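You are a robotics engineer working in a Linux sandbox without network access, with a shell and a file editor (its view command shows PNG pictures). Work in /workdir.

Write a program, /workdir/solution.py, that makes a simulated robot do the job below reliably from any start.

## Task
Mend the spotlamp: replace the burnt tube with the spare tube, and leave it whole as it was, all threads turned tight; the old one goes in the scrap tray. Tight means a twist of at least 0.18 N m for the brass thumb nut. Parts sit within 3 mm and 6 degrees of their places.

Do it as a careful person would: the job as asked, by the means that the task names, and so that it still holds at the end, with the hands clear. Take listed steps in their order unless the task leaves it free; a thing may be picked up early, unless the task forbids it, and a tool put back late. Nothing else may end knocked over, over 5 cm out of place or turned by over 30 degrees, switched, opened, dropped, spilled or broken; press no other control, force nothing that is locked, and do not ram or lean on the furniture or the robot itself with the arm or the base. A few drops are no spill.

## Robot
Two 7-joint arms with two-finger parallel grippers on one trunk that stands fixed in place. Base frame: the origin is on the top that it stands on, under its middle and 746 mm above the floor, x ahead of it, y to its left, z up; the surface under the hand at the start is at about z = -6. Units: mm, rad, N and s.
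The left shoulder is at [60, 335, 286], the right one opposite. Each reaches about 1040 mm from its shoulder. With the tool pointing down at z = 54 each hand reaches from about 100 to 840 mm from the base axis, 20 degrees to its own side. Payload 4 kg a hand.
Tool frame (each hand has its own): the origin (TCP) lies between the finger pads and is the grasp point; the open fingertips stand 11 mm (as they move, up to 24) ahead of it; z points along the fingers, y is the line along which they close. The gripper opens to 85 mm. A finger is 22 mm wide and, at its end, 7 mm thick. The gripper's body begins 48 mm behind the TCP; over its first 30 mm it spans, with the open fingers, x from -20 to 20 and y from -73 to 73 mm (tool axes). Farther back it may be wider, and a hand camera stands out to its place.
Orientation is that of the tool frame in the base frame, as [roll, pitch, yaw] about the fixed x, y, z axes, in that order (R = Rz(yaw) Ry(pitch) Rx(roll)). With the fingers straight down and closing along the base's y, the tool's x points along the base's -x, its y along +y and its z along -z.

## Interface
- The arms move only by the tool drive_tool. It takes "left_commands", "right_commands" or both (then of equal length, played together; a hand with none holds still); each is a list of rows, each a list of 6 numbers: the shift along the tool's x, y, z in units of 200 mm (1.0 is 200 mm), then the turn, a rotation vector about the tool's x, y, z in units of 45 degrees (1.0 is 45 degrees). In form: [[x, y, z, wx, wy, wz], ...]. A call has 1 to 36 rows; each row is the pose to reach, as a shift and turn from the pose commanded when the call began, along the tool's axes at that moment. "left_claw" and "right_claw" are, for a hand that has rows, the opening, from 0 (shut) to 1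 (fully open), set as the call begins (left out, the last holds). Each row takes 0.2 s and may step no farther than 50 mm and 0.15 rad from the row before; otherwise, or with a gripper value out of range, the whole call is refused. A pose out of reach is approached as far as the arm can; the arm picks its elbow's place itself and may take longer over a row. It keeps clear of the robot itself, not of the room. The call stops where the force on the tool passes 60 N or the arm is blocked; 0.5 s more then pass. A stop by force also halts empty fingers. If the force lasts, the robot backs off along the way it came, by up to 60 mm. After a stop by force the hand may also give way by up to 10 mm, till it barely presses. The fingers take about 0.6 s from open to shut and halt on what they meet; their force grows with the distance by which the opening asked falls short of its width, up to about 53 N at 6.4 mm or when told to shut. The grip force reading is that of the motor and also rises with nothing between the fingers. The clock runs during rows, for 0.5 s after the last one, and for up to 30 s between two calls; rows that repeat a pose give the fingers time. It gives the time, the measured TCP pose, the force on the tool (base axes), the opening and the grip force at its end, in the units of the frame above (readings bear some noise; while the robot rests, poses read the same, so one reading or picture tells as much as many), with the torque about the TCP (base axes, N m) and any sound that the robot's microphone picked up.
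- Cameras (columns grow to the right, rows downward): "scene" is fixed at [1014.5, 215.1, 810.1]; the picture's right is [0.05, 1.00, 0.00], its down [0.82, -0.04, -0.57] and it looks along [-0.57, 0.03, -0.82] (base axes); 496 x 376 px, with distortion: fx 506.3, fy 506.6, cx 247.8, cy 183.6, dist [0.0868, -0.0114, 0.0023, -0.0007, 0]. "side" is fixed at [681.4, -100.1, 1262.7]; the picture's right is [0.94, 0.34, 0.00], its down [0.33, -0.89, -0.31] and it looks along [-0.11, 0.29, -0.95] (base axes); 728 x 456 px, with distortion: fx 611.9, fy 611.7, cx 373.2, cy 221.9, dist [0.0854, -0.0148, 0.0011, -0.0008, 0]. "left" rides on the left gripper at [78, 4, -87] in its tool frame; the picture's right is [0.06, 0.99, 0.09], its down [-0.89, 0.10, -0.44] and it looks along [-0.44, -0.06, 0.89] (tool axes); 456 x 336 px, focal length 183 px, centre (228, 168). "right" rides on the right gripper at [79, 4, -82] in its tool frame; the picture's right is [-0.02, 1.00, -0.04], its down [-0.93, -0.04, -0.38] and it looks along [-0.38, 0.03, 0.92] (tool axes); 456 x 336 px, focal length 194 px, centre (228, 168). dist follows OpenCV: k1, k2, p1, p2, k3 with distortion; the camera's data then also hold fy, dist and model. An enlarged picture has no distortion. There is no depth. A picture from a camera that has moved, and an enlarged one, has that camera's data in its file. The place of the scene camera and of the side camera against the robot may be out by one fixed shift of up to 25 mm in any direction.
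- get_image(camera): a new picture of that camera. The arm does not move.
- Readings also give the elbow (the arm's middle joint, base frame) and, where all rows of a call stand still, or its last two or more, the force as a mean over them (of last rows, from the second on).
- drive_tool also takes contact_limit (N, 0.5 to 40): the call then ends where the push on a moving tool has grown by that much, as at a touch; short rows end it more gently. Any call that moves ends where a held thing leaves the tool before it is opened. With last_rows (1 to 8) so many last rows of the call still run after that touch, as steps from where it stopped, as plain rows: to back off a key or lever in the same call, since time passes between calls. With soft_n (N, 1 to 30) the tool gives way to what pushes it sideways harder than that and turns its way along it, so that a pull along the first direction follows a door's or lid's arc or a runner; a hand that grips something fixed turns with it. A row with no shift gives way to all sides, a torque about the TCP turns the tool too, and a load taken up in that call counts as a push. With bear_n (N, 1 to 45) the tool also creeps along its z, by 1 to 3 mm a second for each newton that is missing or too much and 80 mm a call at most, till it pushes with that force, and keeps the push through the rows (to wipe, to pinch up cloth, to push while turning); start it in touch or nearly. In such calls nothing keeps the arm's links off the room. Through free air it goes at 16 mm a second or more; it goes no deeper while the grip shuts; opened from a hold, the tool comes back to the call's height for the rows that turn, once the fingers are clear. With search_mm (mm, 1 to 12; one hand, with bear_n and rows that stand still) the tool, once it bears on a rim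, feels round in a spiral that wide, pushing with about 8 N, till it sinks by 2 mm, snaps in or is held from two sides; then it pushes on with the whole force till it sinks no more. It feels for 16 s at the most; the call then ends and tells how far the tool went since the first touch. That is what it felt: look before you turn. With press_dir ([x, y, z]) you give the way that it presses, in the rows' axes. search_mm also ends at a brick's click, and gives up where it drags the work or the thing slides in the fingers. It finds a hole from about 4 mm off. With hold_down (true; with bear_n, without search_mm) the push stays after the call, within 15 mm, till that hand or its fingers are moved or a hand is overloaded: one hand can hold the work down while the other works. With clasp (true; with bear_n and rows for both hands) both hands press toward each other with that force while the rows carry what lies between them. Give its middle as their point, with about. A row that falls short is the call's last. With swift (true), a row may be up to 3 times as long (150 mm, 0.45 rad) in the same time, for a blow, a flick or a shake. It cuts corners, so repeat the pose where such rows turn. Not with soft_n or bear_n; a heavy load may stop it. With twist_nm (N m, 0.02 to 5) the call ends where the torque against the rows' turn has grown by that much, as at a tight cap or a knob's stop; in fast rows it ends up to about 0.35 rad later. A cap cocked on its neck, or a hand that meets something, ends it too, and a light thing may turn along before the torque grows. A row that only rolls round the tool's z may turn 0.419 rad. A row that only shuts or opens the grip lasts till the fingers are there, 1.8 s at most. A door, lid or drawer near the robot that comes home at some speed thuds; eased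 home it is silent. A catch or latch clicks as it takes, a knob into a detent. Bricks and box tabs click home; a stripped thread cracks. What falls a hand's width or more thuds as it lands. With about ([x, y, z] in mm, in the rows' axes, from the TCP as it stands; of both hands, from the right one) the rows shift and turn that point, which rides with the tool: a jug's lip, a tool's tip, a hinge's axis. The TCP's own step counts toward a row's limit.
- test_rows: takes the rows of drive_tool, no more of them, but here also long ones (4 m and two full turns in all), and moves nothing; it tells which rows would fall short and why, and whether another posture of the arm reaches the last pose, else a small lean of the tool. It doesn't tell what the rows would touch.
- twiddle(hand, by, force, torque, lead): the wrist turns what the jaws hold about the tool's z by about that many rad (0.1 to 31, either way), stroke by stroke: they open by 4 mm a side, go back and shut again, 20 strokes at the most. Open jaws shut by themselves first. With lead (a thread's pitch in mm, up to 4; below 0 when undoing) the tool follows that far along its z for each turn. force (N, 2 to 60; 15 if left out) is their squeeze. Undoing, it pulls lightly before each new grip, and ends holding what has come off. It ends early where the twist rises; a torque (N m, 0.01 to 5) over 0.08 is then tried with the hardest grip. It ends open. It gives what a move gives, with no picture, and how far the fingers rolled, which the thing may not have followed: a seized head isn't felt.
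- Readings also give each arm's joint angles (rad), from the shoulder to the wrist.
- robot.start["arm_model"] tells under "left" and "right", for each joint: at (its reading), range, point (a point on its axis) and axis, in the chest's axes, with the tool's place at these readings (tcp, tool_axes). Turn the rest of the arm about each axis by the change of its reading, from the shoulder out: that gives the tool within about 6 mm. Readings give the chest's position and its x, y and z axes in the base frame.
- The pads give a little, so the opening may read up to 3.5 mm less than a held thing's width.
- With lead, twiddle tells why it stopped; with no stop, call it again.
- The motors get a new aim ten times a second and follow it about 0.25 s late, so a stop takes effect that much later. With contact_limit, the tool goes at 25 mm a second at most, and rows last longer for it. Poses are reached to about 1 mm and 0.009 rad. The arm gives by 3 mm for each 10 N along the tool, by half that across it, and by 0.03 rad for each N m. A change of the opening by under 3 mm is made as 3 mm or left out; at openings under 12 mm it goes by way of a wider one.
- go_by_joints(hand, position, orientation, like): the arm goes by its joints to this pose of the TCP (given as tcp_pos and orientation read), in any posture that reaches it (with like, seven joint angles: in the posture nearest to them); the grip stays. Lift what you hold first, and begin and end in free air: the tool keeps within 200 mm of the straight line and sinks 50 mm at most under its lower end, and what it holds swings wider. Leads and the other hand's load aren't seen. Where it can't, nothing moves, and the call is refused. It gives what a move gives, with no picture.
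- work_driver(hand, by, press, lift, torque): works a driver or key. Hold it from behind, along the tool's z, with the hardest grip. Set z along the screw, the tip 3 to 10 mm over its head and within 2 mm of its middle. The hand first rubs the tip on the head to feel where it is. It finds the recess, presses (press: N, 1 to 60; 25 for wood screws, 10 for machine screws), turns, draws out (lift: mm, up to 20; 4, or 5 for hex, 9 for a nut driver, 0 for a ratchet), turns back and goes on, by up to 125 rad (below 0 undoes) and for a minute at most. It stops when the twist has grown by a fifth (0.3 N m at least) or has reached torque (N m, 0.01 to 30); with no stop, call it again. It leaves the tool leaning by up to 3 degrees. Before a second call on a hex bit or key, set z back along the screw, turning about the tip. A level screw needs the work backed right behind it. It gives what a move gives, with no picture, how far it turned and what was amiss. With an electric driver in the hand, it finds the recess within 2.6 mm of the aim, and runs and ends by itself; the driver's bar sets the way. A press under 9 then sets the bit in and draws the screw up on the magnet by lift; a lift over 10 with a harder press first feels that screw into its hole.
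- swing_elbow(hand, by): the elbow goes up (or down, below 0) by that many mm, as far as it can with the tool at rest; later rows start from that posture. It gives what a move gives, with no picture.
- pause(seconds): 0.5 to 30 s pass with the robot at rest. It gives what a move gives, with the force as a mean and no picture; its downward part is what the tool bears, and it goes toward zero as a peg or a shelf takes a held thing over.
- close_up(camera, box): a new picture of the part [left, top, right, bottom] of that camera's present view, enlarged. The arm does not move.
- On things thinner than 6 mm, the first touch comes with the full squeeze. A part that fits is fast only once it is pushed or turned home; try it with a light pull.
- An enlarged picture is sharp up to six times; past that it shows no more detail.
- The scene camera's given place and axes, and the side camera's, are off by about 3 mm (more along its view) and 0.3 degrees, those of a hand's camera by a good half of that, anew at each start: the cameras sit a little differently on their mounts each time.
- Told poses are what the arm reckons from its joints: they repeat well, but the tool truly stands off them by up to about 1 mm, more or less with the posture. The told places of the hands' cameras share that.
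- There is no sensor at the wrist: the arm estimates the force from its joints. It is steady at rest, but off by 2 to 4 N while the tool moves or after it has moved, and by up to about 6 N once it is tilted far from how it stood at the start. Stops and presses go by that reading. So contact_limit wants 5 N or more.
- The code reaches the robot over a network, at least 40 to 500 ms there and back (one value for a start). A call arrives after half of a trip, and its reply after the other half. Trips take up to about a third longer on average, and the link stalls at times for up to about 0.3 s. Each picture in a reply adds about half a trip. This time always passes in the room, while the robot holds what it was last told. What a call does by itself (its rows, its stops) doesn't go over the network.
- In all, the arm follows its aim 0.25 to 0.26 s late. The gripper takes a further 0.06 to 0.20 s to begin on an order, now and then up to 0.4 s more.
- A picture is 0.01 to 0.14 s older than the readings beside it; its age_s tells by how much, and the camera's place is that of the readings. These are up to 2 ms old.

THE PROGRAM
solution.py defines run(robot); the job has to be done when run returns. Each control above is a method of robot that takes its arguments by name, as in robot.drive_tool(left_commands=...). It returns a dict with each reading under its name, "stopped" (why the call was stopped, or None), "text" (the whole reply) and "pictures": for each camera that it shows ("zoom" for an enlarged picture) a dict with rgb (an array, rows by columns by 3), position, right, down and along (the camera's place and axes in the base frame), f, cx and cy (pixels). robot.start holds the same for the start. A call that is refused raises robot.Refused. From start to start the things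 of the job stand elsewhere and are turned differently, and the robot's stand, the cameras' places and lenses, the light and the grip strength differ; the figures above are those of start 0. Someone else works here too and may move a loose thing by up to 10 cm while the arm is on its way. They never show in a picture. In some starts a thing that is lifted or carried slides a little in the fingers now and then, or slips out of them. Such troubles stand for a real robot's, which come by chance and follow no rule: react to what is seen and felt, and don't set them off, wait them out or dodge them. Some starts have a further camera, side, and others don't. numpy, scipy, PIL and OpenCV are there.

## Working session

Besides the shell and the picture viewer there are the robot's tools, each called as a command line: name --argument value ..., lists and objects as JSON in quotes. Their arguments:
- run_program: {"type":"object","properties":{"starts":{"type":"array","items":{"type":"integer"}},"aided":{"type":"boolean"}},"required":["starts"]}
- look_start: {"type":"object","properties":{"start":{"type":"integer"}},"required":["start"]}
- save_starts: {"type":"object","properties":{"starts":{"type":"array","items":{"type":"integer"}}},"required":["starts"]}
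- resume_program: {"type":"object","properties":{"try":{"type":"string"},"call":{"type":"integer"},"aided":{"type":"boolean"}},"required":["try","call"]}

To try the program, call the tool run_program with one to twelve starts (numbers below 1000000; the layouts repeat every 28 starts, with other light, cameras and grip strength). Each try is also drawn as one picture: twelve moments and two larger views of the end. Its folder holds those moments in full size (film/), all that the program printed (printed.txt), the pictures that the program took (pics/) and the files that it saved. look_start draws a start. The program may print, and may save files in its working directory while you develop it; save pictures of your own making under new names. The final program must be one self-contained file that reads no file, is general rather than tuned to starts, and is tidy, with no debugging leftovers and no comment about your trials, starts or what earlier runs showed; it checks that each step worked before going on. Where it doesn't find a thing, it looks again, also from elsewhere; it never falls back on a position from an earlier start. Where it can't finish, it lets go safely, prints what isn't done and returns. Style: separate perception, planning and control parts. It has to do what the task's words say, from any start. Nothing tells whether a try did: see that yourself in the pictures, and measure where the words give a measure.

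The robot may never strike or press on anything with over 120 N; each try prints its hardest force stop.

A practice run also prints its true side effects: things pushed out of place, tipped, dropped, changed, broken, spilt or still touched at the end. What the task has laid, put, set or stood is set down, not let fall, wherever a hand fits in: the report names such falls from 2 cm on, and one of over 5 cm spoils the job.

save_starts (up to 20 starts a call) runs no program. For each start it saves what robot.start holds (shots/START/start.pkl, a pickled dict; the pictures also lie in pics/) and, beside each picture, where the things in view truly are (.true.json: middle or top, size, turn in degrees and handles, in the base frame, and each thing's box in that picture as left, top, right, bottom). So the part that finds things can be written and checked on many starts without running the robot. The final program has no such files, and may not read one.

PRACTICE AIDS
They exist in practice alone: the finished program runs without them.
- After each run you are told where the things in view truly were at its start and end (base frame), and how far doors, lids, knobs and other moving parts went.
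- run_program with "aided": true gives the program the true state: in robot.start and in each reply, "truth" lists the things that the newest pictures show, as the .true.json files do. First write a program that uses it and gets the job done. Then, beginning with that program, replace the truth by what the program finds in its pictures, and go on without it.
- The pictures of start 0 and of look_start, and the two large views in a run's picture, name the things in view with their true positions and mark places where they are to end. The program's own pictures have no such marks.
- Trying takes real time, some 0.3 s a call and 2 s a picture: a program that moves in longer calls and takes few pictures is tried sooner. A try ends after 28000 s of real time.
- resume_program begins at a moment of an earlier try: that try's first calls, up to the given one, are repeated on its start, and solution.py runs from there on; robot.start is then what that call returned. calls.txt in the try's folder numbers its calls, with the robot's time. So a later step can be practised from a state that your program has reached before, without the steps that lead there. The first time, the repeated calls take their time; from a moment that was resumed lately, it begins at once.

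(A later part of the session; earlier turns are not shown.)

View /workdir/view/a.png

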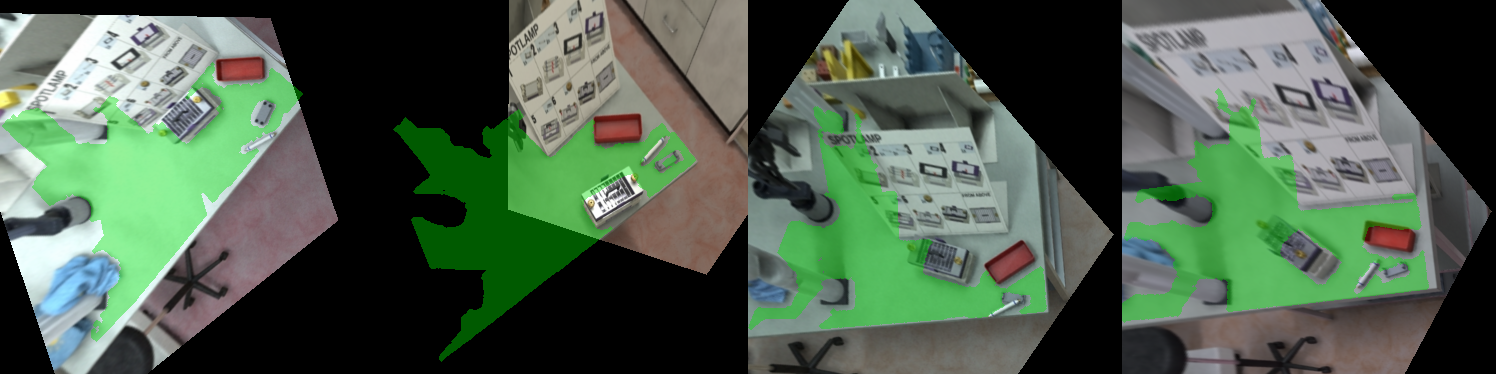

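```bash
cd /workdir && ls && wc -l src/*.py dev/*.py && cat src/a_geometry.py src/b_vision.py
```

```text
dev
pics
runs
shots
solution.py
src
start0
view
  121 src/a_geometry.py
  257 src/b_vision.py
  142 src/c_shapes.py
  171 src/d_find.py
  136 src/f_plan.py
  109 src/g_hand.py
  265 src/h_job.py
   75 dev/base.py
   12 dev/build.py
    8 dev/geo.py
   42 dev/lib.py
   10 dev/mont.py
   21 dev/ortho.py
   19 dev/pix.py
   11 dev/summ.py
   15 dev/summ2.py
    8 dev/t1.py
   11 dev/t2.py
   15 dev/t3.py
   71 dev/wrap.py
 1519 total
"""Mend the spotlamp: open it, swap the burnt tube for the spare and close it again.

Perception fits edge models of the parts to the hand camera's pictures, planning chooses the arm,
the grips and the places to lay parts aside, and control carries the steps out and checks them.
Lengths are in mm, angles in rad.
"""
from dataclasses import dataclass, replace
from itertools import combinations, product

import cv2
import numpy as np
from scipy import ndimage
from scipy.spatial.transform import Rotation

# ======================================================================================
# Geometry
# ======================================================================================

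EX, EY, UP = np.eye(3)
norm = np.linalg.norm


class Trouble(Exception):
    """A step could not be done."""


def vec(*values):
    return np.array(values, float)


def unit(v):
    return v / np.maximum(norm(v, axis=-1, keepdims=True), 1e-9)


def wrap(angle, period=2 * np.pi):
    return (angle + period / 2) % period - period / 2


def turn(rotvec):
    return Rotation.from_rotvec(rotvec).as_matrix()


def turn_of(matrix):
    return Rotation.from_matrix(matrix).as_rotvec()


def bearing(v):
    return np.arctan2(v[1], v[0])


def towards(angle):
    return vec(np.cos(angle), np.sin(angle), 0)


def at_height(point, z):
    return vec(point[0], point[1], z)


def apart(a, b):
    """Distance as seen from above."""
    return norm(a[:2] - b[:2])


@dataclass
class Pose:
    p: np.ndarray
    R: np.ndarray

    def __call__(self, points):
        return np.asarray(points, float) @ self.R.T + self.p

    def __mul__(self, other):
        return Pose(self(other.p), self.R @ other.R)

    def inverse(self):
        return Pose(-self.R.T @ self.p, self.R.T)

    def shifted(self, by):
        return Pose(self.p + by, self.R)

    def turned(self, rotvec, about):
        R = turn(rotvec)
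        return Pose(about + R @ (self.p - about), R @ self.R)

    def half_turned(self):
        """The same place, turned end for end."""
        return Pose(self.p, self.R @ np.diag([-1., -1., 1.]))

    def facing(self, direction):
        """Of the two ways round, the one whose x axis lies nearer to the direction."""
        return self if self.R[:, 0] @ direction >= 0 else self.half_turned()

    @property
    def yaw(self):
        return bearing(self.R[:, 0])

    @property
    def tilt(self):
        return np.arccos(np.clip(self.R[2, 2], -1, 1))


def level(point, yaw):
    return Pose(np.array(point, float), turn(UP * yaw))


def tool_axes(heading, lean=(0., 0., 0.)):
    """Fingers down with the tool's x (the camera's side) along the heading, then leant."""
    return turn(lean) @ turn(UP * heading) @ np.diag([1., -1., -1.])


def heading_and_lean(R):
    axis = np.cross(-UP, R[:, 2])
    lean = unit(axis) * np.arctan2(norm(axis), -R[2, 2])
    return bearing(turn(-lean) @ R[:, 0]), lean


def tip_ahead(opening):
    """How far the fingertips stand ahead of the TCP: they swing on links as the grip opens."""
    return np.interp(opening, (0, 20, 40, 60, 85), (24, 23.7, 22, 18.5, 11))


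# ======================================================================================
# Perception: cameras and the fitting of edge models
# ======================================================================================

def blocked(points, eye, boxes):
    """Which points an axis-aligned box hides from the eye."""
    hidden = np.zeros(len(points), bool)
    way = eye - points
    way = np.where(np.abs(way) < 1e-6, 1e-6, way)
    for low, high in boxes:
        a, b = (low - points) / way, (high - points) / way
        enter, leave = np.minimum(a, b).max(1), np.maximum(a, b).min(1)
        hidden |= (enter < leave) & (leave > 0) & (enter < 1)
    return hidden


def hand_boxes(opening):
    """Fingers, links and body of the gripper in the tool frame, a little oversize."""
    half, tip = opening / 2, tip_ahead(opening)
    boxes = [(vec(-40, -45, -150), vec(40, 45, -46))]
    for inner, outer, width, front, back in ((half - 1.5, half + 10, 13, tip + 2, -30),
                                             (half - 1.5, half + 19, 11, tip - 3, -30),
                                             (half - 4, half + 30, 19, tip - 28, -40),
                                             (0, half + 48, 22, tip - 42, -90)):
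        boxes.append((vec(-width, inner, back), vec(width, outer, front)))
        boxes.append((vec(-width, -outer, back), vec(width, -inner, front)))
    return boxes


class View:
    """A picture with its camera. `mount` is the camera's error: a shift and a turn in its axes."""

    def __init__(self, picture, mount=None, tool=None, opening=85., light=None):
        self.rgb = np.asarray(picture["rgb"])
        self.size = vec(*self.rgb.shape[1::-1])
        self.told_eye = np.array(picture["position"], float)
        axes = np.column_stack([picture["right"], picture["down"], picture["along"]])
        self.told_axes = Rotation.from_matrix(axes).as_matrix()
        self.focal = vec(picture["f"], picture.get("fy", picture["f"]))
        self.centre = vec(picture["cx"], picture["cy"]) - 0.5
        dist = picture.get("dist")
        self.radial = (0., 0.) if dist is None else tuple(dist[:2])
        self.tool, self.opening = tool, opening
        self.smooth = cv2.GaussianBlur(self.rgb.astype(np.float32), (0, 0), 0.7)
        self.light = light or np.percentile(self.smooth.max(2), 70)
        self.remount(np.zeros(6) if mount is None else mount)

    def remount(self, mount):
        self.mount = mount
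        self.eye = self.told_eye + self.told_axes @ mount[:3]
        self.axes = self.told_axes @ turn(mount[3:])

    def _bulge(self, xy):
        r2 = np.minimum((xy ** 2).sum(-1, keepdims=True), 2.)
        return 1 + self.radial[0] * r2 + self.radial[1] * r2 ** 2

    def project(self, points):
        local = (np.asarray(points, float) - self.eye) @ self.axes
        xy = local[..., :2] / np.maximum(local[..., 2:], 1e-3)
        return xy * self._bulge(xy) * self.focal + self.centre

    def ray(self, pixel):
        xy = seen = (np.asarray(pixel, float) - self.centre) / self.focal
        for _ in range(4):
            xy = seen / self._bulge(xy)
        return unit(np.concatenate([xy, np.ones_like(xy[..., :1])], -1) @ self.axes.T)

    def on_plane(self, pixel, z):
        ray = self.ray(pixel)
        return self.eye + ray * (z - self.eye[2]) / np.minimum(ray[..., 2:], -1e-3)

    def pixels_per_mm(self, points):
        return self.focal[0] / np.maximum((points - self.eye) @ self.axes[:, 2], 1.)

    def shows(self, points, border=3):
        pixels = self.project(points)
        shown = ((pixels > border) & (pixels < self.size - 1 - border)).all(-1)
        if self.tool is not None:
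            local = self.tool.inverse()
            shown[shown] = ~blocked(local(points[shown]), local(self.eye), hand_boxes(self.opening))
        return shown

    def box_round(self, points, margin):
        """The part of the picture, of its own proportions, that holds the points and a margin in mm."""
        points = np.atleast_2d(points)
        pixels = np.clip(self.project(points), 0, self.size)
        extent = np.ptp(pixels, axis=0) + 2 * margin * self.pixels_per_mm(points).max()
        half = self.size / 2 * np.clip((extent / self.size).max(), 1 / 6, 0.95)
        middle = np.clip((pixels.min(0) + pixels.max(0)) / 2, half, self.size - half)
        return [int(round(x)) for x in (*(middle - half), *(middle + half))]

    def colours(self, pixels):
        flat = np.clip(pixels.reshape(-1, 2), -1e4, 1e4).astype(np.float32)
        grid = np.resize(flat, (len(flat) // 512 + 1, 512, 2))
        values = cv2.remap(self.smooth, grid, None, cv2.INTER_LINEAR, borderMode=cv2.BORDER_REPLICATE)
        return values.reshape(-1, 3)[:len(flat)].reshape(pixels.shape[:-1] + (3,))


class Shape:
    """The edges of a part in its own frame, at nominal size."""

    def __init__(self):
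        self.edges, self.rods, self.solids = [], [], []

    def _add(self, points, tangents, face, other_face, crease):
        rows = np.broadcast_arrays(points, tangents, face, other_face, float(crease))
        self.edges.append(np.stack(rows, 1))

    def line(self, a, b, face=UP, other_face=UP, crease=True):
        """An edge between two faces; unless a crease, it counts only where it is the outline."""
        a, b = vec(*a), vec(*b)
        count = max(2, int(norm(b - a) / 2.5))
        shares = (np.arange(count)[:, None] + 1) / (count + 1)
        self._add(a + shares * (b - a), unit(b - a), face, other_face, crease)

    def walls(self, low, high, inward=False, foot=True, crease=False):
        """The edges of an upright box or, inward, of a window."""
        corners = [(low[0], low[1]), (high[0], low[1]), (high[0], high[1]), (low[0], high[1])]
        for a, b, out in zip(corners, corners[1:] + corners[:1], (-EY, EX, EY, -EX)):
            out = -out if inward else out
            self.line((*a, high[2]), (*b, high[2]), UP, out, crease)
            if foot:
                self.line((*a, low[2]), (*b, low[2]), -UP, out, False)

    def ring(self, centre, radius, axis=UP, count=24, face=None, other_face=None, crease=True):
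        """A round edge; a face given as +1 or -1 is the wall that looks outward or inward."""
        angles = np.arange(count)[:, None] * 2 * np.pi / count
        out = np.cos(angles) * EY + np.sin(angles) * np.cross(axis, EY)
        faces = [axis if f is None else out * f if np.isscalar(f) else f for f in (face, other_face)]
        self._add(vec(*centre) + radius * out, np.cross(axis, out), *faces, crease)

    def rod(self, a, b, radius, count):
        self.rods.append((np.linspace(a, b, count), unit(vec(*b) - vec(*a)), radius))

    def solid(self, a, b):
        self.solids.append((np.minimum(a, b) + 0.2, np.maximum(a, b) - 0.2))

    @property
    def radius(self):
        return norm(np.concatenate(self.edges)[:, 0, :2], axis=1).max()

    def outline(self, eye):
        """Points on the edges that show from the eye, their tangents and their edges' numbers."""
        points, tangents, face, other, crease = np.concatenate(self.edges).transpose(1, 0, 2)
        numbers = np.repeat(np.arange(len(self.edges)), [len(edge) for edge in self.edges])
        sight = unit(eye - points)
        one, two = (sight * face).sum(1), (sight * other).sum(1)
        shown = np.where(crease[:, 0] > 0, np.maximum(one, two) > 0.3, one * two < 0)
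        found = [(points[shown], tangents[shown], numbers[shown])]
        for number, (core, along, radius) in enumerate(self.rods, len(self.edges)):
            aside = radius * unit(np.cross(along, eye - core))
            for edge in (core + aside, core - aside):
                found.append((edge, np.broadcast_to(along, core.shape), np.full(len(core), number)))
        points, tangents, numbers = (np.concatenate(column) for column in zip(*found))
        free = ~blocked(points, eye, self.solids)
        return points[free], tangents[free], numbers[free]


@dataclass
class Matches:
    """Model points of one view and the picture's edges that were found for them."""
    view: View
    local: np.ndarray
    normals: np.ndarray
    targets: np.ndarray
    weights: np.ndarray
    numbers: np.ndarray


def match_edges(shape, pose, scale, view, reach):
    """Seek the picture's edge across each model edge, up to `reach` mm to either side."""
    local, tangents, numbers = shape.outline(pose.inverse()(view.eye) / scale)
    shown = view.shows(pose(local * scale))
    if shown.sum() < 4:
        return None
    local, tangents, numbers = local[shown], tangents[shown], numbers[shown]
    points = pose(local * scale)
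    pixels = view.project(points)
    along = unit(view.project(points + 0.1 * tangents @ pose.R.T) - pixels)
    normals = along[:, ::-1] * (1, -1)
    span = np.clip(reach * view.pixels_per_mm(points), 1.5, 40)[:, None]
    steps = np.arange(-np.ceil(span.max()) - 1, np.ceil(span.max()) + 1.1, 0.5)
    lines = pixels[:, None] + steps[:, None] * normals[:, None]
    profile = np.mean([view.colours(lines + k * along[:, None]) for k in (-1.5, 0, 1.5)], 0)
    change = profile[:, 2:] - profile[:, :-2]
    grey = change.mean(2, keepdims=True)
    strength = np.hypot(grey[..., 0], 1.2 * norm(change - grey, axis=2))
    strength *= np.sqrt(150 / (profile[:, 1:-1].mean(2) + 30))
    before, here, after, steps = strength[:, :-2], strength[:, 1:-1], strength[:, 2:], steps[2:-2]
    peaks = (here >= before) & (here > after) & (np.abs(steps) <= span)
    best = (peaks * np.sqrt(here) * np.exp(-0.7 * (steps / span) ** 2)).argmax(1)
    pick = np.arange(len(best)), best
    bend = np.maximum(2 * here[pick] - before[pick] - after[pick], 1e-6)
    offsets = steps[best] + np.clip(0.25 * (after[pick] - before[pick]) / bend, -0.25, 0.25)
    weights = peaks[pick] * np.clip((here[pick] - 2.5) / 6, 0, 1)
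    return Matches(view, local, normals, pixels + offsets[:, None] * normals, weights, numbers)


def misses(found, pose, scale):
    """The matched points, how far (mm) each lies off its edge, and the way in which that grows."""
    view = found.view
    points = pose(found.local * scale)
    pixels = view.project(points)
    xy = (pixels - view.centre) / view.focal
    slope = np.column_stack([found.normals, -(found.normals * xy).sum(1)]) @ view.axes.T
    return points, ((pixels - found.targets) * found.normals).sum(1) / view.pixels_per_mm(points), slope


@dataclass
class Fit:
    pose: Pose
    scale: float
    support: float   # the share of the model's visible edges that the pictures bear out


LYING = (15, 15, 0.3, 1e-4, 1e-4, 0.2)
LOOSE = (15, 15, 8, 0.1, 0.1, 0.2)


def fit_shape(shape, pose, scale, views, play=LYING, reach=4., pivot=(0, 0, 0), stretch=1e-6, mount_play=None):
    """Move a shape until its edges lie on those of the pictures.

    `play` is how far it may be off along and about its own axes (through `pivot`), `stretch` how
    far its scale may. With `mount_play` the views' common camera error is solved for as well.
    """
    spread = np.r_[play, stretch, np.full(6, 1e-7) if mount_play is None else mount_play]
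    gone, support = np.zeros(13), 0.
    if mount_play is not None:
        gone[7:] = views[0].mount
    for width in np.r_[np.geomspace(reach, 0.8, 5), 0.8]:
        found = [match_edges(shape, pose, scale, view, width) for view in views]
        found = [f for f in found if f is not None]
        if not found:
            return Fit(pose, scale, 0.)
        for softness in (0.6 * width, 0.35 * width, 0.25 * width):
            hinge, rows, errors = pose(pivot), [], []
            for f in found:
                points, error, slope = misses(f, pose, scale)
                errors.append(error)
                rows.append(np.column_stack([
                    slope @ pose.R, np.cross(points - hinge, slope) @ pose.R, (slope @ pose.R * f.local).sum(1),
                    -slope @ f.view.axes, -np.cross(points - f.view.eye, slope) @ f.view.axes]))
            rows, errors = np.concatenate(rows) * spread, np.concatenate(errors)
            sure = np.concatenate([f.weights for f in found])
            weights = sure / (1 + (errors / softness) ** 2) / max(0.5, softness) ** 2
            step = -spread * np.linalg.solve(rows.T @ (rows * weights[:, None]) + np.eye(13),
                                             rows.T @ (weights * errors) + gone / spread)
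            gone += step
            pose = pose.turned(pose.R @ step[3:6], hinge).shifted(pose.R @ step[:3])
            scale += step[6]
            if mount_play is not None:
                for view in views:
                    view.remount(gone[7:].copy())
            support = np.mean((sure > 0.15) & (np.abs(errors) < 0.6))
    return Fit(pose, scale, support)
```

```bash
cd /workdir && cat src/c_shapes.py src/d_find.py
```

```text
# ======================================================================================
# Perception: the lamp's parts. x runs from stud to stud; one scale factor sizes them all.
# ======================================================================================

STUD_X, STUD_TOP, STUD_RADIUS, HOLE_RADIUS = 86.9, 81., 2.6, 3.5
PLATE_X, BASE_X, BASE_Y, BLOCK_TOP = 96.3, 98., 56., 48.5
SEAT_Y, SEAT_Z = (-32.2, 0., 32.2), 39.5
TUBE_RADIUS, TUBE_HALF, BAND_X = 7.4, 72., 49.2
NUT_RADIUS, NUT_HEIGHT, NUT_SEAT, PITCH = 11.5, 14.9, 69.7, 1.
TRAY_X, TRAY_Y, TRAY_TOP, TRAY_FLOOR = 89., 42., 28., 3.5


def plate_shape(half_width, window, foot, top):
    shape = Shape()
    shape.walls((-PLATE_X, -half_width, foot), (PLATE_X, half_width, top), crease=True)
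    shape.walls((-window[0], -window[1], foot), (*window, top), inward=True, crease=True, foot=top - foot > 8)
    for s in (-1, 1):
        shape.ring((s * STUD_X, 0, top), HOLE_RADIUS)
        shape.solid((s * window[0], -half_width, foot), (s * PLATE_X, half_width, top))
        shape.solid((-PLATE_X, s * window[1], foot), (PLATE_X, s * half_width, top))
    return shape


def screen_shape():
    shape = plate_shape(52, (63.5, 45), 0, 5.5)
    for low, high in ((52, 56.7), (-56.7, -52)):
        shape.walls((-14.5, low, 0), (14.5, high, 22), foot=False)
        shape.solid((-14.5, low, 0), (14.5, high, 22))
    return shape


def grille_shape(foot=0.):
    shape = plate_shape(50.4, (65.8, 45), foot, foot + 4.2)
    shape.walls((-26, -3.4, foot + 20.7), (26, 3.4, foot + 27.6))
    shape.solid((-26, -3.4, foot + 20.7), (26, 3.4, foot + 27.6))
    for x in np.linspace(-52.3, 52.3, 8):
        shape.rod((x, -42, foot + 2.4), (x, 42, foot + 2.4), 1., 10)
    return shape


def add_studs(shape, foot):
    for x in (-STUD_X, STUD_X):
        shape.rod((x, 0, foot + 2), (x, 0, STUD_TOP - 2), STUD_RADIUS, 12)
        shape.ring((x, 0, STUD_TOP - 0.8), STUD_RADIUS, other_face=1, crease=False)
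    return shape


def add_tube(shape, y, z, rings):
    shape.rod((-54, y, z), (54, y, z), TUBE_RADIUS, 30)
    for s, x in product((-1, 1), rings):
        shape.ring((s * x, y, z), TUBE_RADIUS - 0.2, EX, face=1, other_face=1)
    return shape


def tube_shape(rings):
    shape = add_tube(Shape(), 0, 0, rings)
    for s in (-1, 1):
        shape.ring((s * 63.8, 0, 0), TUBE_RADIUS - 0.3, EX, face=s * EX, other_face=1, crease=False)
        shape.rod((s * 66, 0, 0), (s * 71, 0, 0), 1.6, 3)
    return shape


def housing_shape():
    shape = Shape()
    for low, high in ((64.6, 92.8), (-92.8, -64.6)):
        shape.walls((low, -46.3, 24), (high, 46.3, BLOCK_TOP), foot=False, crease=True)
        shape.solid((low, -46.3, 24), (high, 46.3, BLOCK_TOP))
    shape.walls((-BASE_X, -BASE_Y, 0.8), (BASE_X, BASE_Y, 24.5))
    return add_studs(shape, BLOCK_TOP + 5)


def nut_shape():
    shape = Shape()
    shape.ring((0, 0, NUT_HEIGHT), 2.7, count=32)
    shape.ring((0, 0, NUT_HEIGHT - 0.4), NUT_RADIUS, count=60, other_face=1, crease=False)
    shape.ring((0, 0, 0.4), NUT_RADIUS, count=40, face=-UP, other_face=1, crease=False)
    return shape


def tray_shape():
    shape = Shape()
    for s in (-1, 1):
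        for z, face in ((TRAY_TOP - 0.5, UP), (1., -UP)):
            shape.line((8 - TRAY_X, s * TRAY_Y, z), (TRAY_X - 8, s * TRAY_Y, z), face, s * EY, False)
            shape.line((s * TRAY_X, 8 - TRAY_Y, z), (s * TRAY_X, TRAY_Y - 8, z), face, s * EX, False)
    return shape


def colour_masks(rgb, light):
    """Which pixels have each of the colours that matter here; `light` is the table's brightness."""
    hsv = cv2.cvtColor(np.asarray(rgb, np.float32).reshape(-1, 1, 3), cv2.COLOR_RGB2HSV)
    hue, saturation, value = np.moveaxis(hsv.reshape(np.shape(rgb)), -1, 0)
    lit = value > 25
    return {"gold": (hue > 35) & (hue < 66) & (saturation > 0.45) & (value > 45),
            "red": ((hue > 340) | (hue < 19)) & (saturation > 0.56) & lit,
            "purple": (hue > 235) & (hue < 305) & (saturation > 0.25) & lit,
            "blue": (hue > 208) & (hue < 256) & (saturation > 0.3) & lit,
            "dark": (value < 0.72 * light) & ((saturation < 0.3) | ~lit)}


def mirrored(xs, ys, z):
    return np.array([(s * x, y, z) for s in (-1, 1) for x in xs for y in ys], float)


@dataclass(eq=False)
class Kind:
    """What a part looks like and how it is held."""
    shape: Shape
    half: tuple       # half its length and width
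    rest: float       # the height of its origin when it lies on the table
    top: float        # the height of its main edges over its origin
    colour: str
    marks: np.ndarray  # points that have that colour
    pinch: tuple = (0., 0., 0.)   # where the fingertips go
    width: float = 0.             # its width there
    seat: float = 0.              # the height of its origin in the lamp

    @property
    def round(self):
        return self.half[0] == self.half[1]

    def corners(self, start=-1., end=1.):
        """The corners of its top between two shares of its half length."""
        return np.array([(x * self.half[0], y * self.half[1], self.top) for x in (start, end) for y in (-1, 1)])


END_BAR = (70, 76, 82, 92), (-40, -25, -12, 12, 25, 40)
RETAINER = Kind(plate_shape(52.3, (64.7, 44), 0, 10.8), (PLATE_X, 53), 0, 10.8, "dark", mirrored(*END_BAR, 10.8),
                (0, 48.15, 2.5), 8.3, BLOCK_TOP)
SCREEN = Kind(screen_shape(), (PLATE_X, 57), 0, 5.5, "purple", mirrored(*END_BAR, 5.5), (0, 54.35, 8), 4.7, 59.7)
GRILLE = Kind(grille_shape(), (PLATE_X, 51), 0, 4.2, "dark", mirrored((3, 9, 15, 21), (0,), 26), (0, 0, 11), 6.8, 65.5)
SPARE = Kind(tube_shape((47, 51.4, 56.2)), (TUBE_HALF, 8), TUBE_RADIUS, 0, "blue",
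             mirrored((48.4, 49.2, 50), (-3, 0, 3), 6.6), (0, 0, -5), 2 * TUBE_RADIUS, SEAT_Z)
BURNT = replace(SPARE, shape=tube_shape((25.3, 56.2)), colour="dark", marks=mirrored((32, 40, 48), (-3, 0, 3), 6.6))
NUT = Kind(nut_shape(), (NUT_RADIUS, NUT_RADIUS), 0, NUT_HEIGHT, "gold", mirrored((5, 7, 9), (-4, 0, 4), NUT_HEIGHT),
           (0, 0, 3), 2 * NUT_RADIUS, NUT_SEAT)
TRAY = Kind(tray_shape(), (TRAY_X, TRAY_Y), 0, TRAY_TOP, "red", mirrored((20, 45, 70), (-24, 24), 14))
HOUSING = housing_shape()
SHUT_LAMP = grille_shape(GRILLE.seat)
STUDS = add_studs(Shape(), NUT_SEAT)


# ======================================================================================
# Perception: finding things
# ======================================================================================

def blobs(view, colour, z, sizes):
    """Patches of a colour whose width, were they at height z, lies within `sizes`: their pixels."""
    mask = colour_masks(view.rgb, view.light)[colour].astype(np.uint8)
    mask = cv2.morphologyEx(mask, cv2.MORPH_CLOSE, np.ones((3, 3), np.uint8))
    count, labels, stats, centres = cv2.connectedComponentsWithStats(mask)
    found = []
    for k in range(1, count):
        point = view.on_plane(centres[k], z)
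        width = np.sqrt(stats[k, cv2.CC_STAT_AREA]) / view.pixels_per_mm(point)
        if sizes[0] < width < sizes[1] and norm(point) < 1200:
            found.append(np.argwhere(labels == k)[:, ::-1].astype(float))
    return found


def paired_blobs(view, colour, z, sizes, spans):
    """Level poses midway between two patches of a colour that lie a given span apart."""
    points = [view.on_plane(pixels.mean(0), z) for pixels in blobs(view, colour, z, sizes)]
    return [level((a + b) / 2, bearing(b - a)) for a, b in combinations(points, 2)
            if spans[0] < norm(a - b) < spans[1]]


def guess_lamps(views):
    """Rough poses of the shut lamp, best first: two brass nuts with purple between, seen by many."""
    grid = np.array(list(product(np.linspace(-100, 100, 60), np.linspace(-62, 62, 40), [-12.])))
    guesses = []
    for view in views:
        for pose in paired_blobs(view, "gold", 76., (11, 45), (150, 215)):
            purple = colour_masks(view.colours(view.project(pose(grid))), view.light)["purple"].mean()
            guesses.append((pose, 1 + min(10 * purple, 1.), view))

    def votes(pose):
        return sum(max([score * np.exp(-(apart(pose.p, other.p) / 45) ** 2
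                                       - (wrap(pose.yaw - other.yaw, np.pi) / 0.2) ** 2)
                        for other, score, seen_by in guesses if seen_by is view], default=0.) for view in views)

    ranked = []
    for pose in sorted((guess[0] for guess in guesses), key=votes, reverse=True):
        if all(apart(pose.p, other.p) > 60 for other in ranked):
            ranked.append(pose.shifted(-80 * UP))
    return ranked


class Grid:
    """A square of the base frame's x-y plane, cut into cells; arrays over it are [y, x]."""

    def __init__(self, centre, radius, cell):
        self.cell, self.count = cell, 2 * int(radius / cell)
        self.origin = np.asarray(centre[:2], float) - self.count // 2 * cell

    def points(self, z):
        x, y = np.meshgrid(*(self.origin[:, None] + self.cell * np.arange(self.count)))
        return np.stack([x, y, np.full_like(x, z)], -1)

    def index(self, points):
        return np.round((np.asarray(points)[..., :2] - self.origin) / self.cell).astype(int)

    def picture(self, view, z):
        """The view as if from straight above, true for height z, and the cells that it covers."""
        points = self.points(z)
        return view.colours(view.project(points)), view.shows(points)


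def search_shape(shape, scale, view, foot, top, centre, radius, yaws, count=4, cell=1.6):
    """Level poses near a centre at which the shape's edges best meet those of the picture."""
    z = foot + top * scale
    grid = Grid(centre, radius + 1.15 * scale * shape.radius, cell)
    picture, covered = grid.picture(view, z)
    gradient = np.gradient(np.sqrt(picture + 10), axis=(0, 1))
    field = ((gradient[1] + 1j * gradient[0]) ** 2).sum(2)
    field = ndimage.gaussian_filter(covered * field / (np.abs(field) + 0.06), 0.9)
    spectrum = np.fft.fft2(field)
    best, best_yaw = np.full(field.shape, -1.), np.zeros(field.shape)
    for yaw in yaws:
        pose = level(at_height(centre, foot), yaw)
        points, tangents, _ = shape.outline(pose.inverse()(view.eye) / scale)
        sight = pose(points * scale) - view.eye
        flat = view.eye + sight * (z - view.eye[2]) / sight[:, 2:] - pose.p
        column, row = np.round(flat[:, :2] / cell).astype(int).T % grid.count
        template = np.zeros(field.shape, complex)
        np.add.at(template, (row, column), -((tangents @ pose.R.T) @ (1, 1j, 0)) ** 2 / len(points))
        score = np.fft.ifft2(spectrum * np.fft.fft2(template).conj()).real
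        best_yaw[score > best] = yaw
        best = np.maximum(best, score)
    places = grid.points(foot)
    peaks = (best == ndimage.maximum_filter(best, 7)) & (norm((places - centre)[..., :2], axis=2) <= radius)
    order = np.argsort(-best[peaks])[:count]
    return [level(place, yaw) for place, yaw in zip(places[peaks][order], best_yaw[peaks][order])]


def colour_share(kind, pose, scale, views):
    """The share of the part's coloured points that have its colour in the pictures."""
    marks = pose(kind.marks * scale)
    hits = [colour_masks(view.colours(view.project(marks)), view.light)[kind.colour][view.shows(marks)]
            for view in views]
    return np.concatenate(hits + [[False]]).mean()


def recognise(kind, guess, scale, views, play=LOOSE, reach=5., pivot=(0, 0, 0)):
    """The part's pose, if the pictures show such a part about where it is guessed to be."""
    fit = fit_shape(kind.shape, guess, scale, views, play, reach, pivot)
    share = colour_share(kind, fit.pose, scale, views)
    trace("recognise", kind, guess, fit, share, views)  # DEV
    return fit.pose if fit.support > 0.6 and share > 0.35 else None


def guess_places(kind, scale, view, table, centre, radius):
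    """Rough poses, best first, at which a wide picture seems to show such a part."""
    foot = table + kind.rest * scale
    z = foot + kind.top * scale
    if kind is NUT:
        guesses = [level(at_height(view.on_plane(pixels.mean(0), z - 5), foot), 0.)
                   for pixels in blobs(view, "gold", z, (13, 50))]
    elif kind is TRAY:
        boxes = [cv2.minAreaRect(view.on_plane(pixels, z - 8)[:, :2].astype(np.float32))
                 for pixels in blobs(view, "red", z, (70, 220))]
        guesses = [level(vec(*middle, foot), np.radians(angle + 90 * (size[0] < size[1])))
                   for middle, size, angle in boxes if max(size) < 260 and min(size) < 150]
    else:
        guesses = search_shape(kind.shape, scale, view, foot, kind.top, centre, radius,
                               np.linspace(0, np.pi, 72, endpoint=False), count=8, cell=2.)
        if kind is SPARE:
            span = 2 * BAND_X * scale
            guesses += paired_blobs(view, "blue", z + 5, (2, 18), (0.9 * span, 1.2 * span))
    fits = [fit_shape(kind.shape, guess, scale, [view], reach=7.) for guess in guesses
            if apart(guess.p, centre) < radius]
    rated = [(fit.support + colour_share(kind, fit.pose, scale, [view]), fit.pose) for fit in fits]
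    return [pose for rating, pose in sorted(rated, key=lambda pair: -pair[0]) if rating > 0.75]


def burnt_seat(lamp, scale, views):
    """Which of the lamp's seats holds the tube whose ends are blackened."""
    def brightness(y):
        marks = lamp((BURNT.marks + (0, y, SEAT_Z)) * scale)
        return np.median(np.concatenate([view.colours(view.project(marks))[view.shows(marks)] for view in views]))

    ranked = sorted(SEAT_Y, key=brightness)
    return ranked[0] if brightness(ranked[0]) < 0.7 * brightness(ranked[1]) else None


def bare_table(views, grid, lamp):
    """The cells that show as plain table: even in tone and of the colour that surrounds the lamp."""
    points = grid.points(lamp.p[2])
    local = np.abs(lamp.inverse()(points))
    gap = np.maximum(local[..., 0] - BASE_X, local[..., 1] - BASE_Y)
    layers = []
    for view in views:
        tone = np.log(view.smooth + 12)
        rough = norm(tone - cv2.GaussianBlur(tone, (0, 0), 2.), axis=2)
        tint = cv2.GaussianBlur(tone[..., ::2] - tone[..., 1:2], (0, 0), 1.5)
        pixels = view.project(points).astype(np.float32)
        rough, tint = (cv2.remap(image, pixels, None, cv2.INTER_NEAREST)
                       for image in (cv2.blur(rough, (3, 3)), tint))
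        layers.append((view.shows(points), rough, tint))
    near = [shown & (gap > 20) & (gap < 110) for shown, _, _ in layers]
    grain = np.percentile(np.concatenate([layer[1][cells] for layer, cells in zip(layers, near)]), 20)
    colour = np.median(np.concatenate([tint[cells & (rough < 2 * grain)]
                                       for (_, rough, tint), cells in zip(layers, near)]), 0)
    bare = np.zeros(gap.shape, bool)
    for shown, rough, tint in layers:
        plain = shown & (rough < 0.015 + 2.2 * grain) & (norm(tint - colour, axis=2) < 0.09)
        labels, count = ndimage.label(ndimage.binary_opening(plain, iterations=2))
        if count:
            sizes = ndimage.sum(gap < 300, labels, np.arange(1, count + 1))
            bare |= labels == 1 + sizes.argmax()
    return bare
```

```bash
cd /workdir && cat src/f_plan.py src/g_hand.py
```

```text
# ======================================================================================
# Planning
# ======================================================================================

SHOULDERS = {"left": vec(60, 335, 286), "right": vec(60, -335, 286)}
WRIST_TO_TCP, EASY_REACH, FULL_REACH = 309.5, 712., 733.


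def stretch_to(side, tool):
    """How far the wrist is from the shoulder with the tool at this pose."""
    return norm(tool.p - WRIST_TO_TCP * tool.R[:, 2] - SHOULDERS[side])


def azimuth(side, point):
    return bearing(point - SHOULDERS[side])


def wrist_angle(side, tool):
    """The tool's heading against the arm's: the wrist's stops lie near a half turn."""
    return wrap(heading_and_lean(tool.R)[0] - azimuth(side, tool.p))


def lean_into_reach(side, tool, about, reach=EASY_REACH):
    """Lean the tool about a point, wrist toward the shoulder, as little as brings it within reach."""
    axis = np.cross(towards(azimuth(side, about)), UP)
    leant = [tool.turned(axis * angle, about) for angle in np.arange(0, 0.9, 0.02)]
    return next((pose for pose in leant if stretch_to(side, pose) <= reach), leant[-1])


def choose_side(lamp):
    """The arm that reaches both nuts best."""
    return min(SHOULDERS, key=lambda side: max(apart(lamp((x, 0, 0)), SHOULDERS[side]) for x in (-STUD_X, STUD_X)))


def grip_on(kind, scale, heading, side=1, along=0., pitch=0., roll=0.):
    """The tool's pose in the part's frame. Pitch raises the camera's side, roll goes round the part."""
    tips = vec(*kind.pinch) * (1, side, 1) * scale + along * EX
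    upright = Pose(tips + UP * tip_ahead(kind.width * scale), tool_axes(heading))
    return upright.turned(upright.R[:, 1] * pitch, along * EX).turned(EX * roll, along * EX)


class Bench:
    """Where the table is bare, and so where there is room for the hand and for parts laid aside."""

    def __init__(self, views, lamp, scale):
        self.grid, self.scale = Grid(lamp.p, 700, 4.), scale
        self.bare = bare_table(views, self.grid, lamp)
        self.low = self.bare | self.covered(lamp, (BASE_X, BASE_Y), 25)
        self.headroom = self.depth(self.low)

    def covered(self, pose, half, margin):
        local = np.abs(level(pose.p, pose.yaw).inverse()(self.grid.points(0.)))
        return (local[..., :2] < np.multiply(half, self.scale) + margin).all(2)

    def depth(self, cells):
        """How far each cell lies inside the cells given; below zero, outside."""
        return self.grid.cell * (ndimage.distance_transform_edt(cells) - ndimage.distance_transform_edt(~cells))

    def read(self, layer, points):
        index = np.clip(self.grid.index(points), 0, self.grid.count - 1)
        return layer[index[..., 1], index[..., 0]]

    def crowding(self, tool):
        """How far the camera and the knuckles stand over ground that may hold something tall."""
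        over = self.read(self.headroom, tool([(100, 0, -87), (0, 65, -60), (0, -65, -60)]))
        return np.clip(15 - over, 0, 80).sum()

    def free_place(self, kind, side, lamp, others):
        """A place for a part that is near the lamp, well within reach and clear of the other things."""
        free = self.bare & ~self.covered(lamp, (BASE_X, BASE_Y), 30)
        for other in others:
            free &= ~self.covered(other.pose, other.kind.half, 25 if other.kind.round else 10)
        room = self.depth(free)
        centres = self.grid.points(lamp.p[2] + kind.rest * self.scale)[::3, ::3].reshape(-1, 3)
        span = norm((centres - SHOULDERS[side])[:, :2], axis=1)
        centres = centres[(span > 280) & (span < 640) & (centres[:, 0] > 170) & (self.read(room, centres) > 30)]
        outline = np.array(list(product(np.linspace(-1, 1, 7), np.linspace(-1, 1, 4), [0.])))
        outline *= vec(*kind.half, 0) * self.scale
        best = (np.inf, None)
        for twist in (0.,) if kind.round else np.radians(np.arange(-75, 91, 15)):
            gap = self.read(room, centres[:, None] + level((0, 0, 0), lamp.yaw + twist)(outline)).min(1, initial=99)
            cost = norm((centres - lamp.p)[:, :2], axis=1) + 40 * abs(twist) + 12 * np.maximum(35 - gap, 0)
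            cost += 3 * np.maximum(115 - self.read(self.headroom, centres), 0) + np.where(gap < 12, np.inf, 0)
            for share in (0.25, 0.5, 0.75):
                passing = lamp.p + share * (centres - lamp.p)
                swept = passing[:, None] + level((0, 0, 0), lamp.yaw + share * twist)(outline)
                cost += 4 * np.maximum(-self.read(self.headroom, swept), 0).max(1)
                cost += 2 * np.maximum(80 - self.read(self.headroom, passing), 0)
            if len(cost) and cost.min() < best[0]:
                best = cost.min(), level(centres[cost.argmin()], lamp.yaw + twist)
        if best[1] is None:
            raise Trouble("there is no room on the table to lay the parts aside")
        return best[1]

    def awkwardness(self, side, tool):
        """A cost for holding the tool so: out of reach, near the wrist's stops or close to something."""
        wrist = abs(wrist_angle(side, tool))
        return (40 * max(stretch_to(side, tool.shifted(20 * UP)) - EASY_REACH, 0) + 10 * wrist
                + 600 * max(wrist - 2.2, 0) + 0.5 * self.crowding(tool))

    def choose_grip(self, kind, side, source, goal):
        """The grip that suits both taking the part and putting it, either way round, at its goal."""
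        if kind.round:
            grips = [(grip_on(kind, self.scale, heading), 0.) for heading in np.radians(np.arange(0, 360, 30))]
        elif kind in (SPARE, BURNT):
            grips = [(grip_on(kind, self.scale, heading, 1, along, pitch, roll),
                      abs(along) + 250 * pitch + 250 * abs(roll))
                     for heading, along, pitch, roll in product(
                         (0., np.pi), (0., -12., 12.), np.arange(0, 0.75, 0.08),
                         np.arange(-0.48, 0.5, 0.08) if kind is SPARE else (0.,))]
        else:
            grips = [(grip_on(kind, self.scale, heading, flank), 0.) for heading in (0., np.pi) for flank in (1, -1)]

        def cost(pair):
            grip, price = pair
            return (price + self.awkwardness(side, source * grip)
                    + self.choose_put(kind, side, grip.inverse(), goal, kind is BURNT)[1])

        return min(grips, key=cost)[0]

    def choose_put(self, kind, side, held, goal, may_roll=False):
        """The tool's pose that has the held part lie at its goal, and the cost of that pose."""
        if kind.round:
            options = [(level(goal.p, yaw), 0.) for yaw in np.radians(np.arange(0, 360, 30))]
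        elif kind in (SPARE, BURNT):
            fingers = held.R[2]
            upright = -np.arctan2(fingers[1], -fingers[2])
            options = [(Pose(way.p, way.R @ turn(EX * (upright + roll))), 250 * abs(roll))
                       for way in (goal, goal.half_turned())
                       for roll in (np.arange(-0.5, 0.55, 0.1) if may_roll else (0.,))]
        else:
            options = [(goal, 0.)]
        tools = [(pose * held.inverse(), price) for pose, price in options]
        return min(((tool, price + self.awkwardness(side, tool)) for tool, price in tools), key=lambda pair: pair[1])


# ======================================================================================
# Control: one arm with its gripper and camera
# ======================================================================================

TOUCH = 6.5   # N: a push that counts as a touch


class Hand:
    def __init__(self, robot, side):
        self.robot, self.side, self.reply = robot, side, robot.start
        self.mount, self.light = np.zeros(6), None
        self.lens = robot.start["pictures"].get(side) or robot.get_image(camera=side)["pictures"][side]
        first = View(self.lens)
        self.camera = self.pose.inverse() * Pose(first.eye, first.axes)

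    def reading(self, name):
        return self.reply[f"{self.side}_{name}"]

    @property
    def pose(self):
        return Pose(vec(*self.reading("tcp_pos")), Rotation.from_euler("xyz", self.reading("orientation")).as_matrix())

    @property
    def opening(self):
        return self.reading("grip_width")

    @property
    def wrist(self):
        return self.reading("joint angles")[6] * (-1 if self.side == "left" else 1)

    def drive(self, steps, opening=None, **options):
        """Play poses that are given from the present aim. Returns why it stopped, if it did."""
        rows = [[float(x) for x in (*step.p / 200, *turn_of(step.R) / (np.pi / 4))] for step in steps]
        options[f"{self.side}_commands"] = rows
        if opening is not None:
            options[f"{self.side}_claw"] = float(np.clip(opening / 85, 0, 1))
        self.reply = self.robot.drive_tool(**options)
        return self.reply["stopped"]

    def travel(self, target, opening=None, stride=45.):
        """Go through free air, turning the wrist the way round that avoids its stops."""
        start = self.pose
        (heading, lean), (end_heading, end_lean) = heading_and_lean(start.R), heading_and_lean(target.R)
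        swing = azimuth(self.side, target.p) - azimuth(self.side, start.p)
        roll = wrap(self.wrist + end_heading - heading - swing) - self.wrist + swing
        count = int(max(norm(target.p - start.p) / stride, (abs(roll) + norm(end_lean - lean)) / 0.135)) + 1
        path = [Pose(start.p + t * (target.p - start.p), tool_axes(heading + t * roll, lean + t * (end_lean - lean)))
                for t in np.minimum(np.arange(1, count + 3) / count, 1)]
        batch = 20 if abs(roll) > 2.6 else 36
        for first in range(0, len(path), batch):
            poses = path[first:first + batch]
            stopped = self.drive([start.inverse() * pose for pose in poses], opening)
            if stopped:
                return stopped
            start = poses[-1]
        return None

    def trim(self, target, points, tolerance, tries=10):
        """Nudge the tool till these points of it stand over their places at the target pose."""
        for attempt in range(tries):
            error = target(points) - self.pose(points)
            if norm(error[:, :2], axis=1).max() < tolerance * (1 + attempt / tries) and abs(error[:, 2].mean()) < 1:
                return None
            step = self.pose.inverse() * target
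            stopped = self.drive([Pose(0.7 * step.p, turn(0.7 * turn_of(step.R)))] * 2)
            if stopped:
                return stopped
        return None

    def slide(self, direction, legs, limit=TOUCH):
        """Go straight by (distance, stride) legs, or till the tool meets something: then tell why."""
        marks, gone = [], 0.
        for distance, stride in legs:
            if distance > 0:
                marks += list(gone + np.linspace(0, distance, int(distance / stride) + 2)[1:])
                gone += distance
        way, gone = self.pose.R.T @ direction, 0.
        for first in range(0, len(marks), 36):
            batch = marks[first:first + 36]
            stopped = self.drive([Pose(way * (mark - gone), np.eye(3)) for mark in batch], contact_limit=limit)
            if stopped:
                return stopped
            gone = batch[-1]
        return None

    def set_fingers(self, opening):
        self.drive([Pose(np.zeros(3), np.eye(3))] * 3, opening)

    def twiddle(self, by, **options):
        self.reply = self.robot.twiddle(hand=self.side, by=float(by), lead=float(np.copysign(PITCH, by)), **options)
        return self.reply["stopped"]

    def look(self, points=None, margin=8.):
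        """A picture from the hand's camera, enlarged onto the points if there are any."""
        if points is None:
            picture = self.robot.get_image(camera=self.side)["pictures"][self.side]
        else:
            camera = self.pose * self.camera
            whole = View(dict(self.lens, position=camera.p, right=camera.R[:, 0], down=camera.R[:, 1],
                              along=camera.R[:, 2]), self.mount)
            picture = self.robot.close_up(camera=self.side, box=whole.box_round(points, margin))["pictures"]["zoom"]
        return View(picture, self.mount, self.pose, self.opening, self.light)

    def viewpoint(self, point, distance, heading, lean=(0., 0., 0.)):
        """The tool's pose that has the point this far under the camera and clear of the fingers."""
        R = tool_axes(heading, lean)
        return lean_into_reach(self.side, Pose(point - R @ (self.camera.p + vec(-0.25, 0, 1) * distance), R), point)
```

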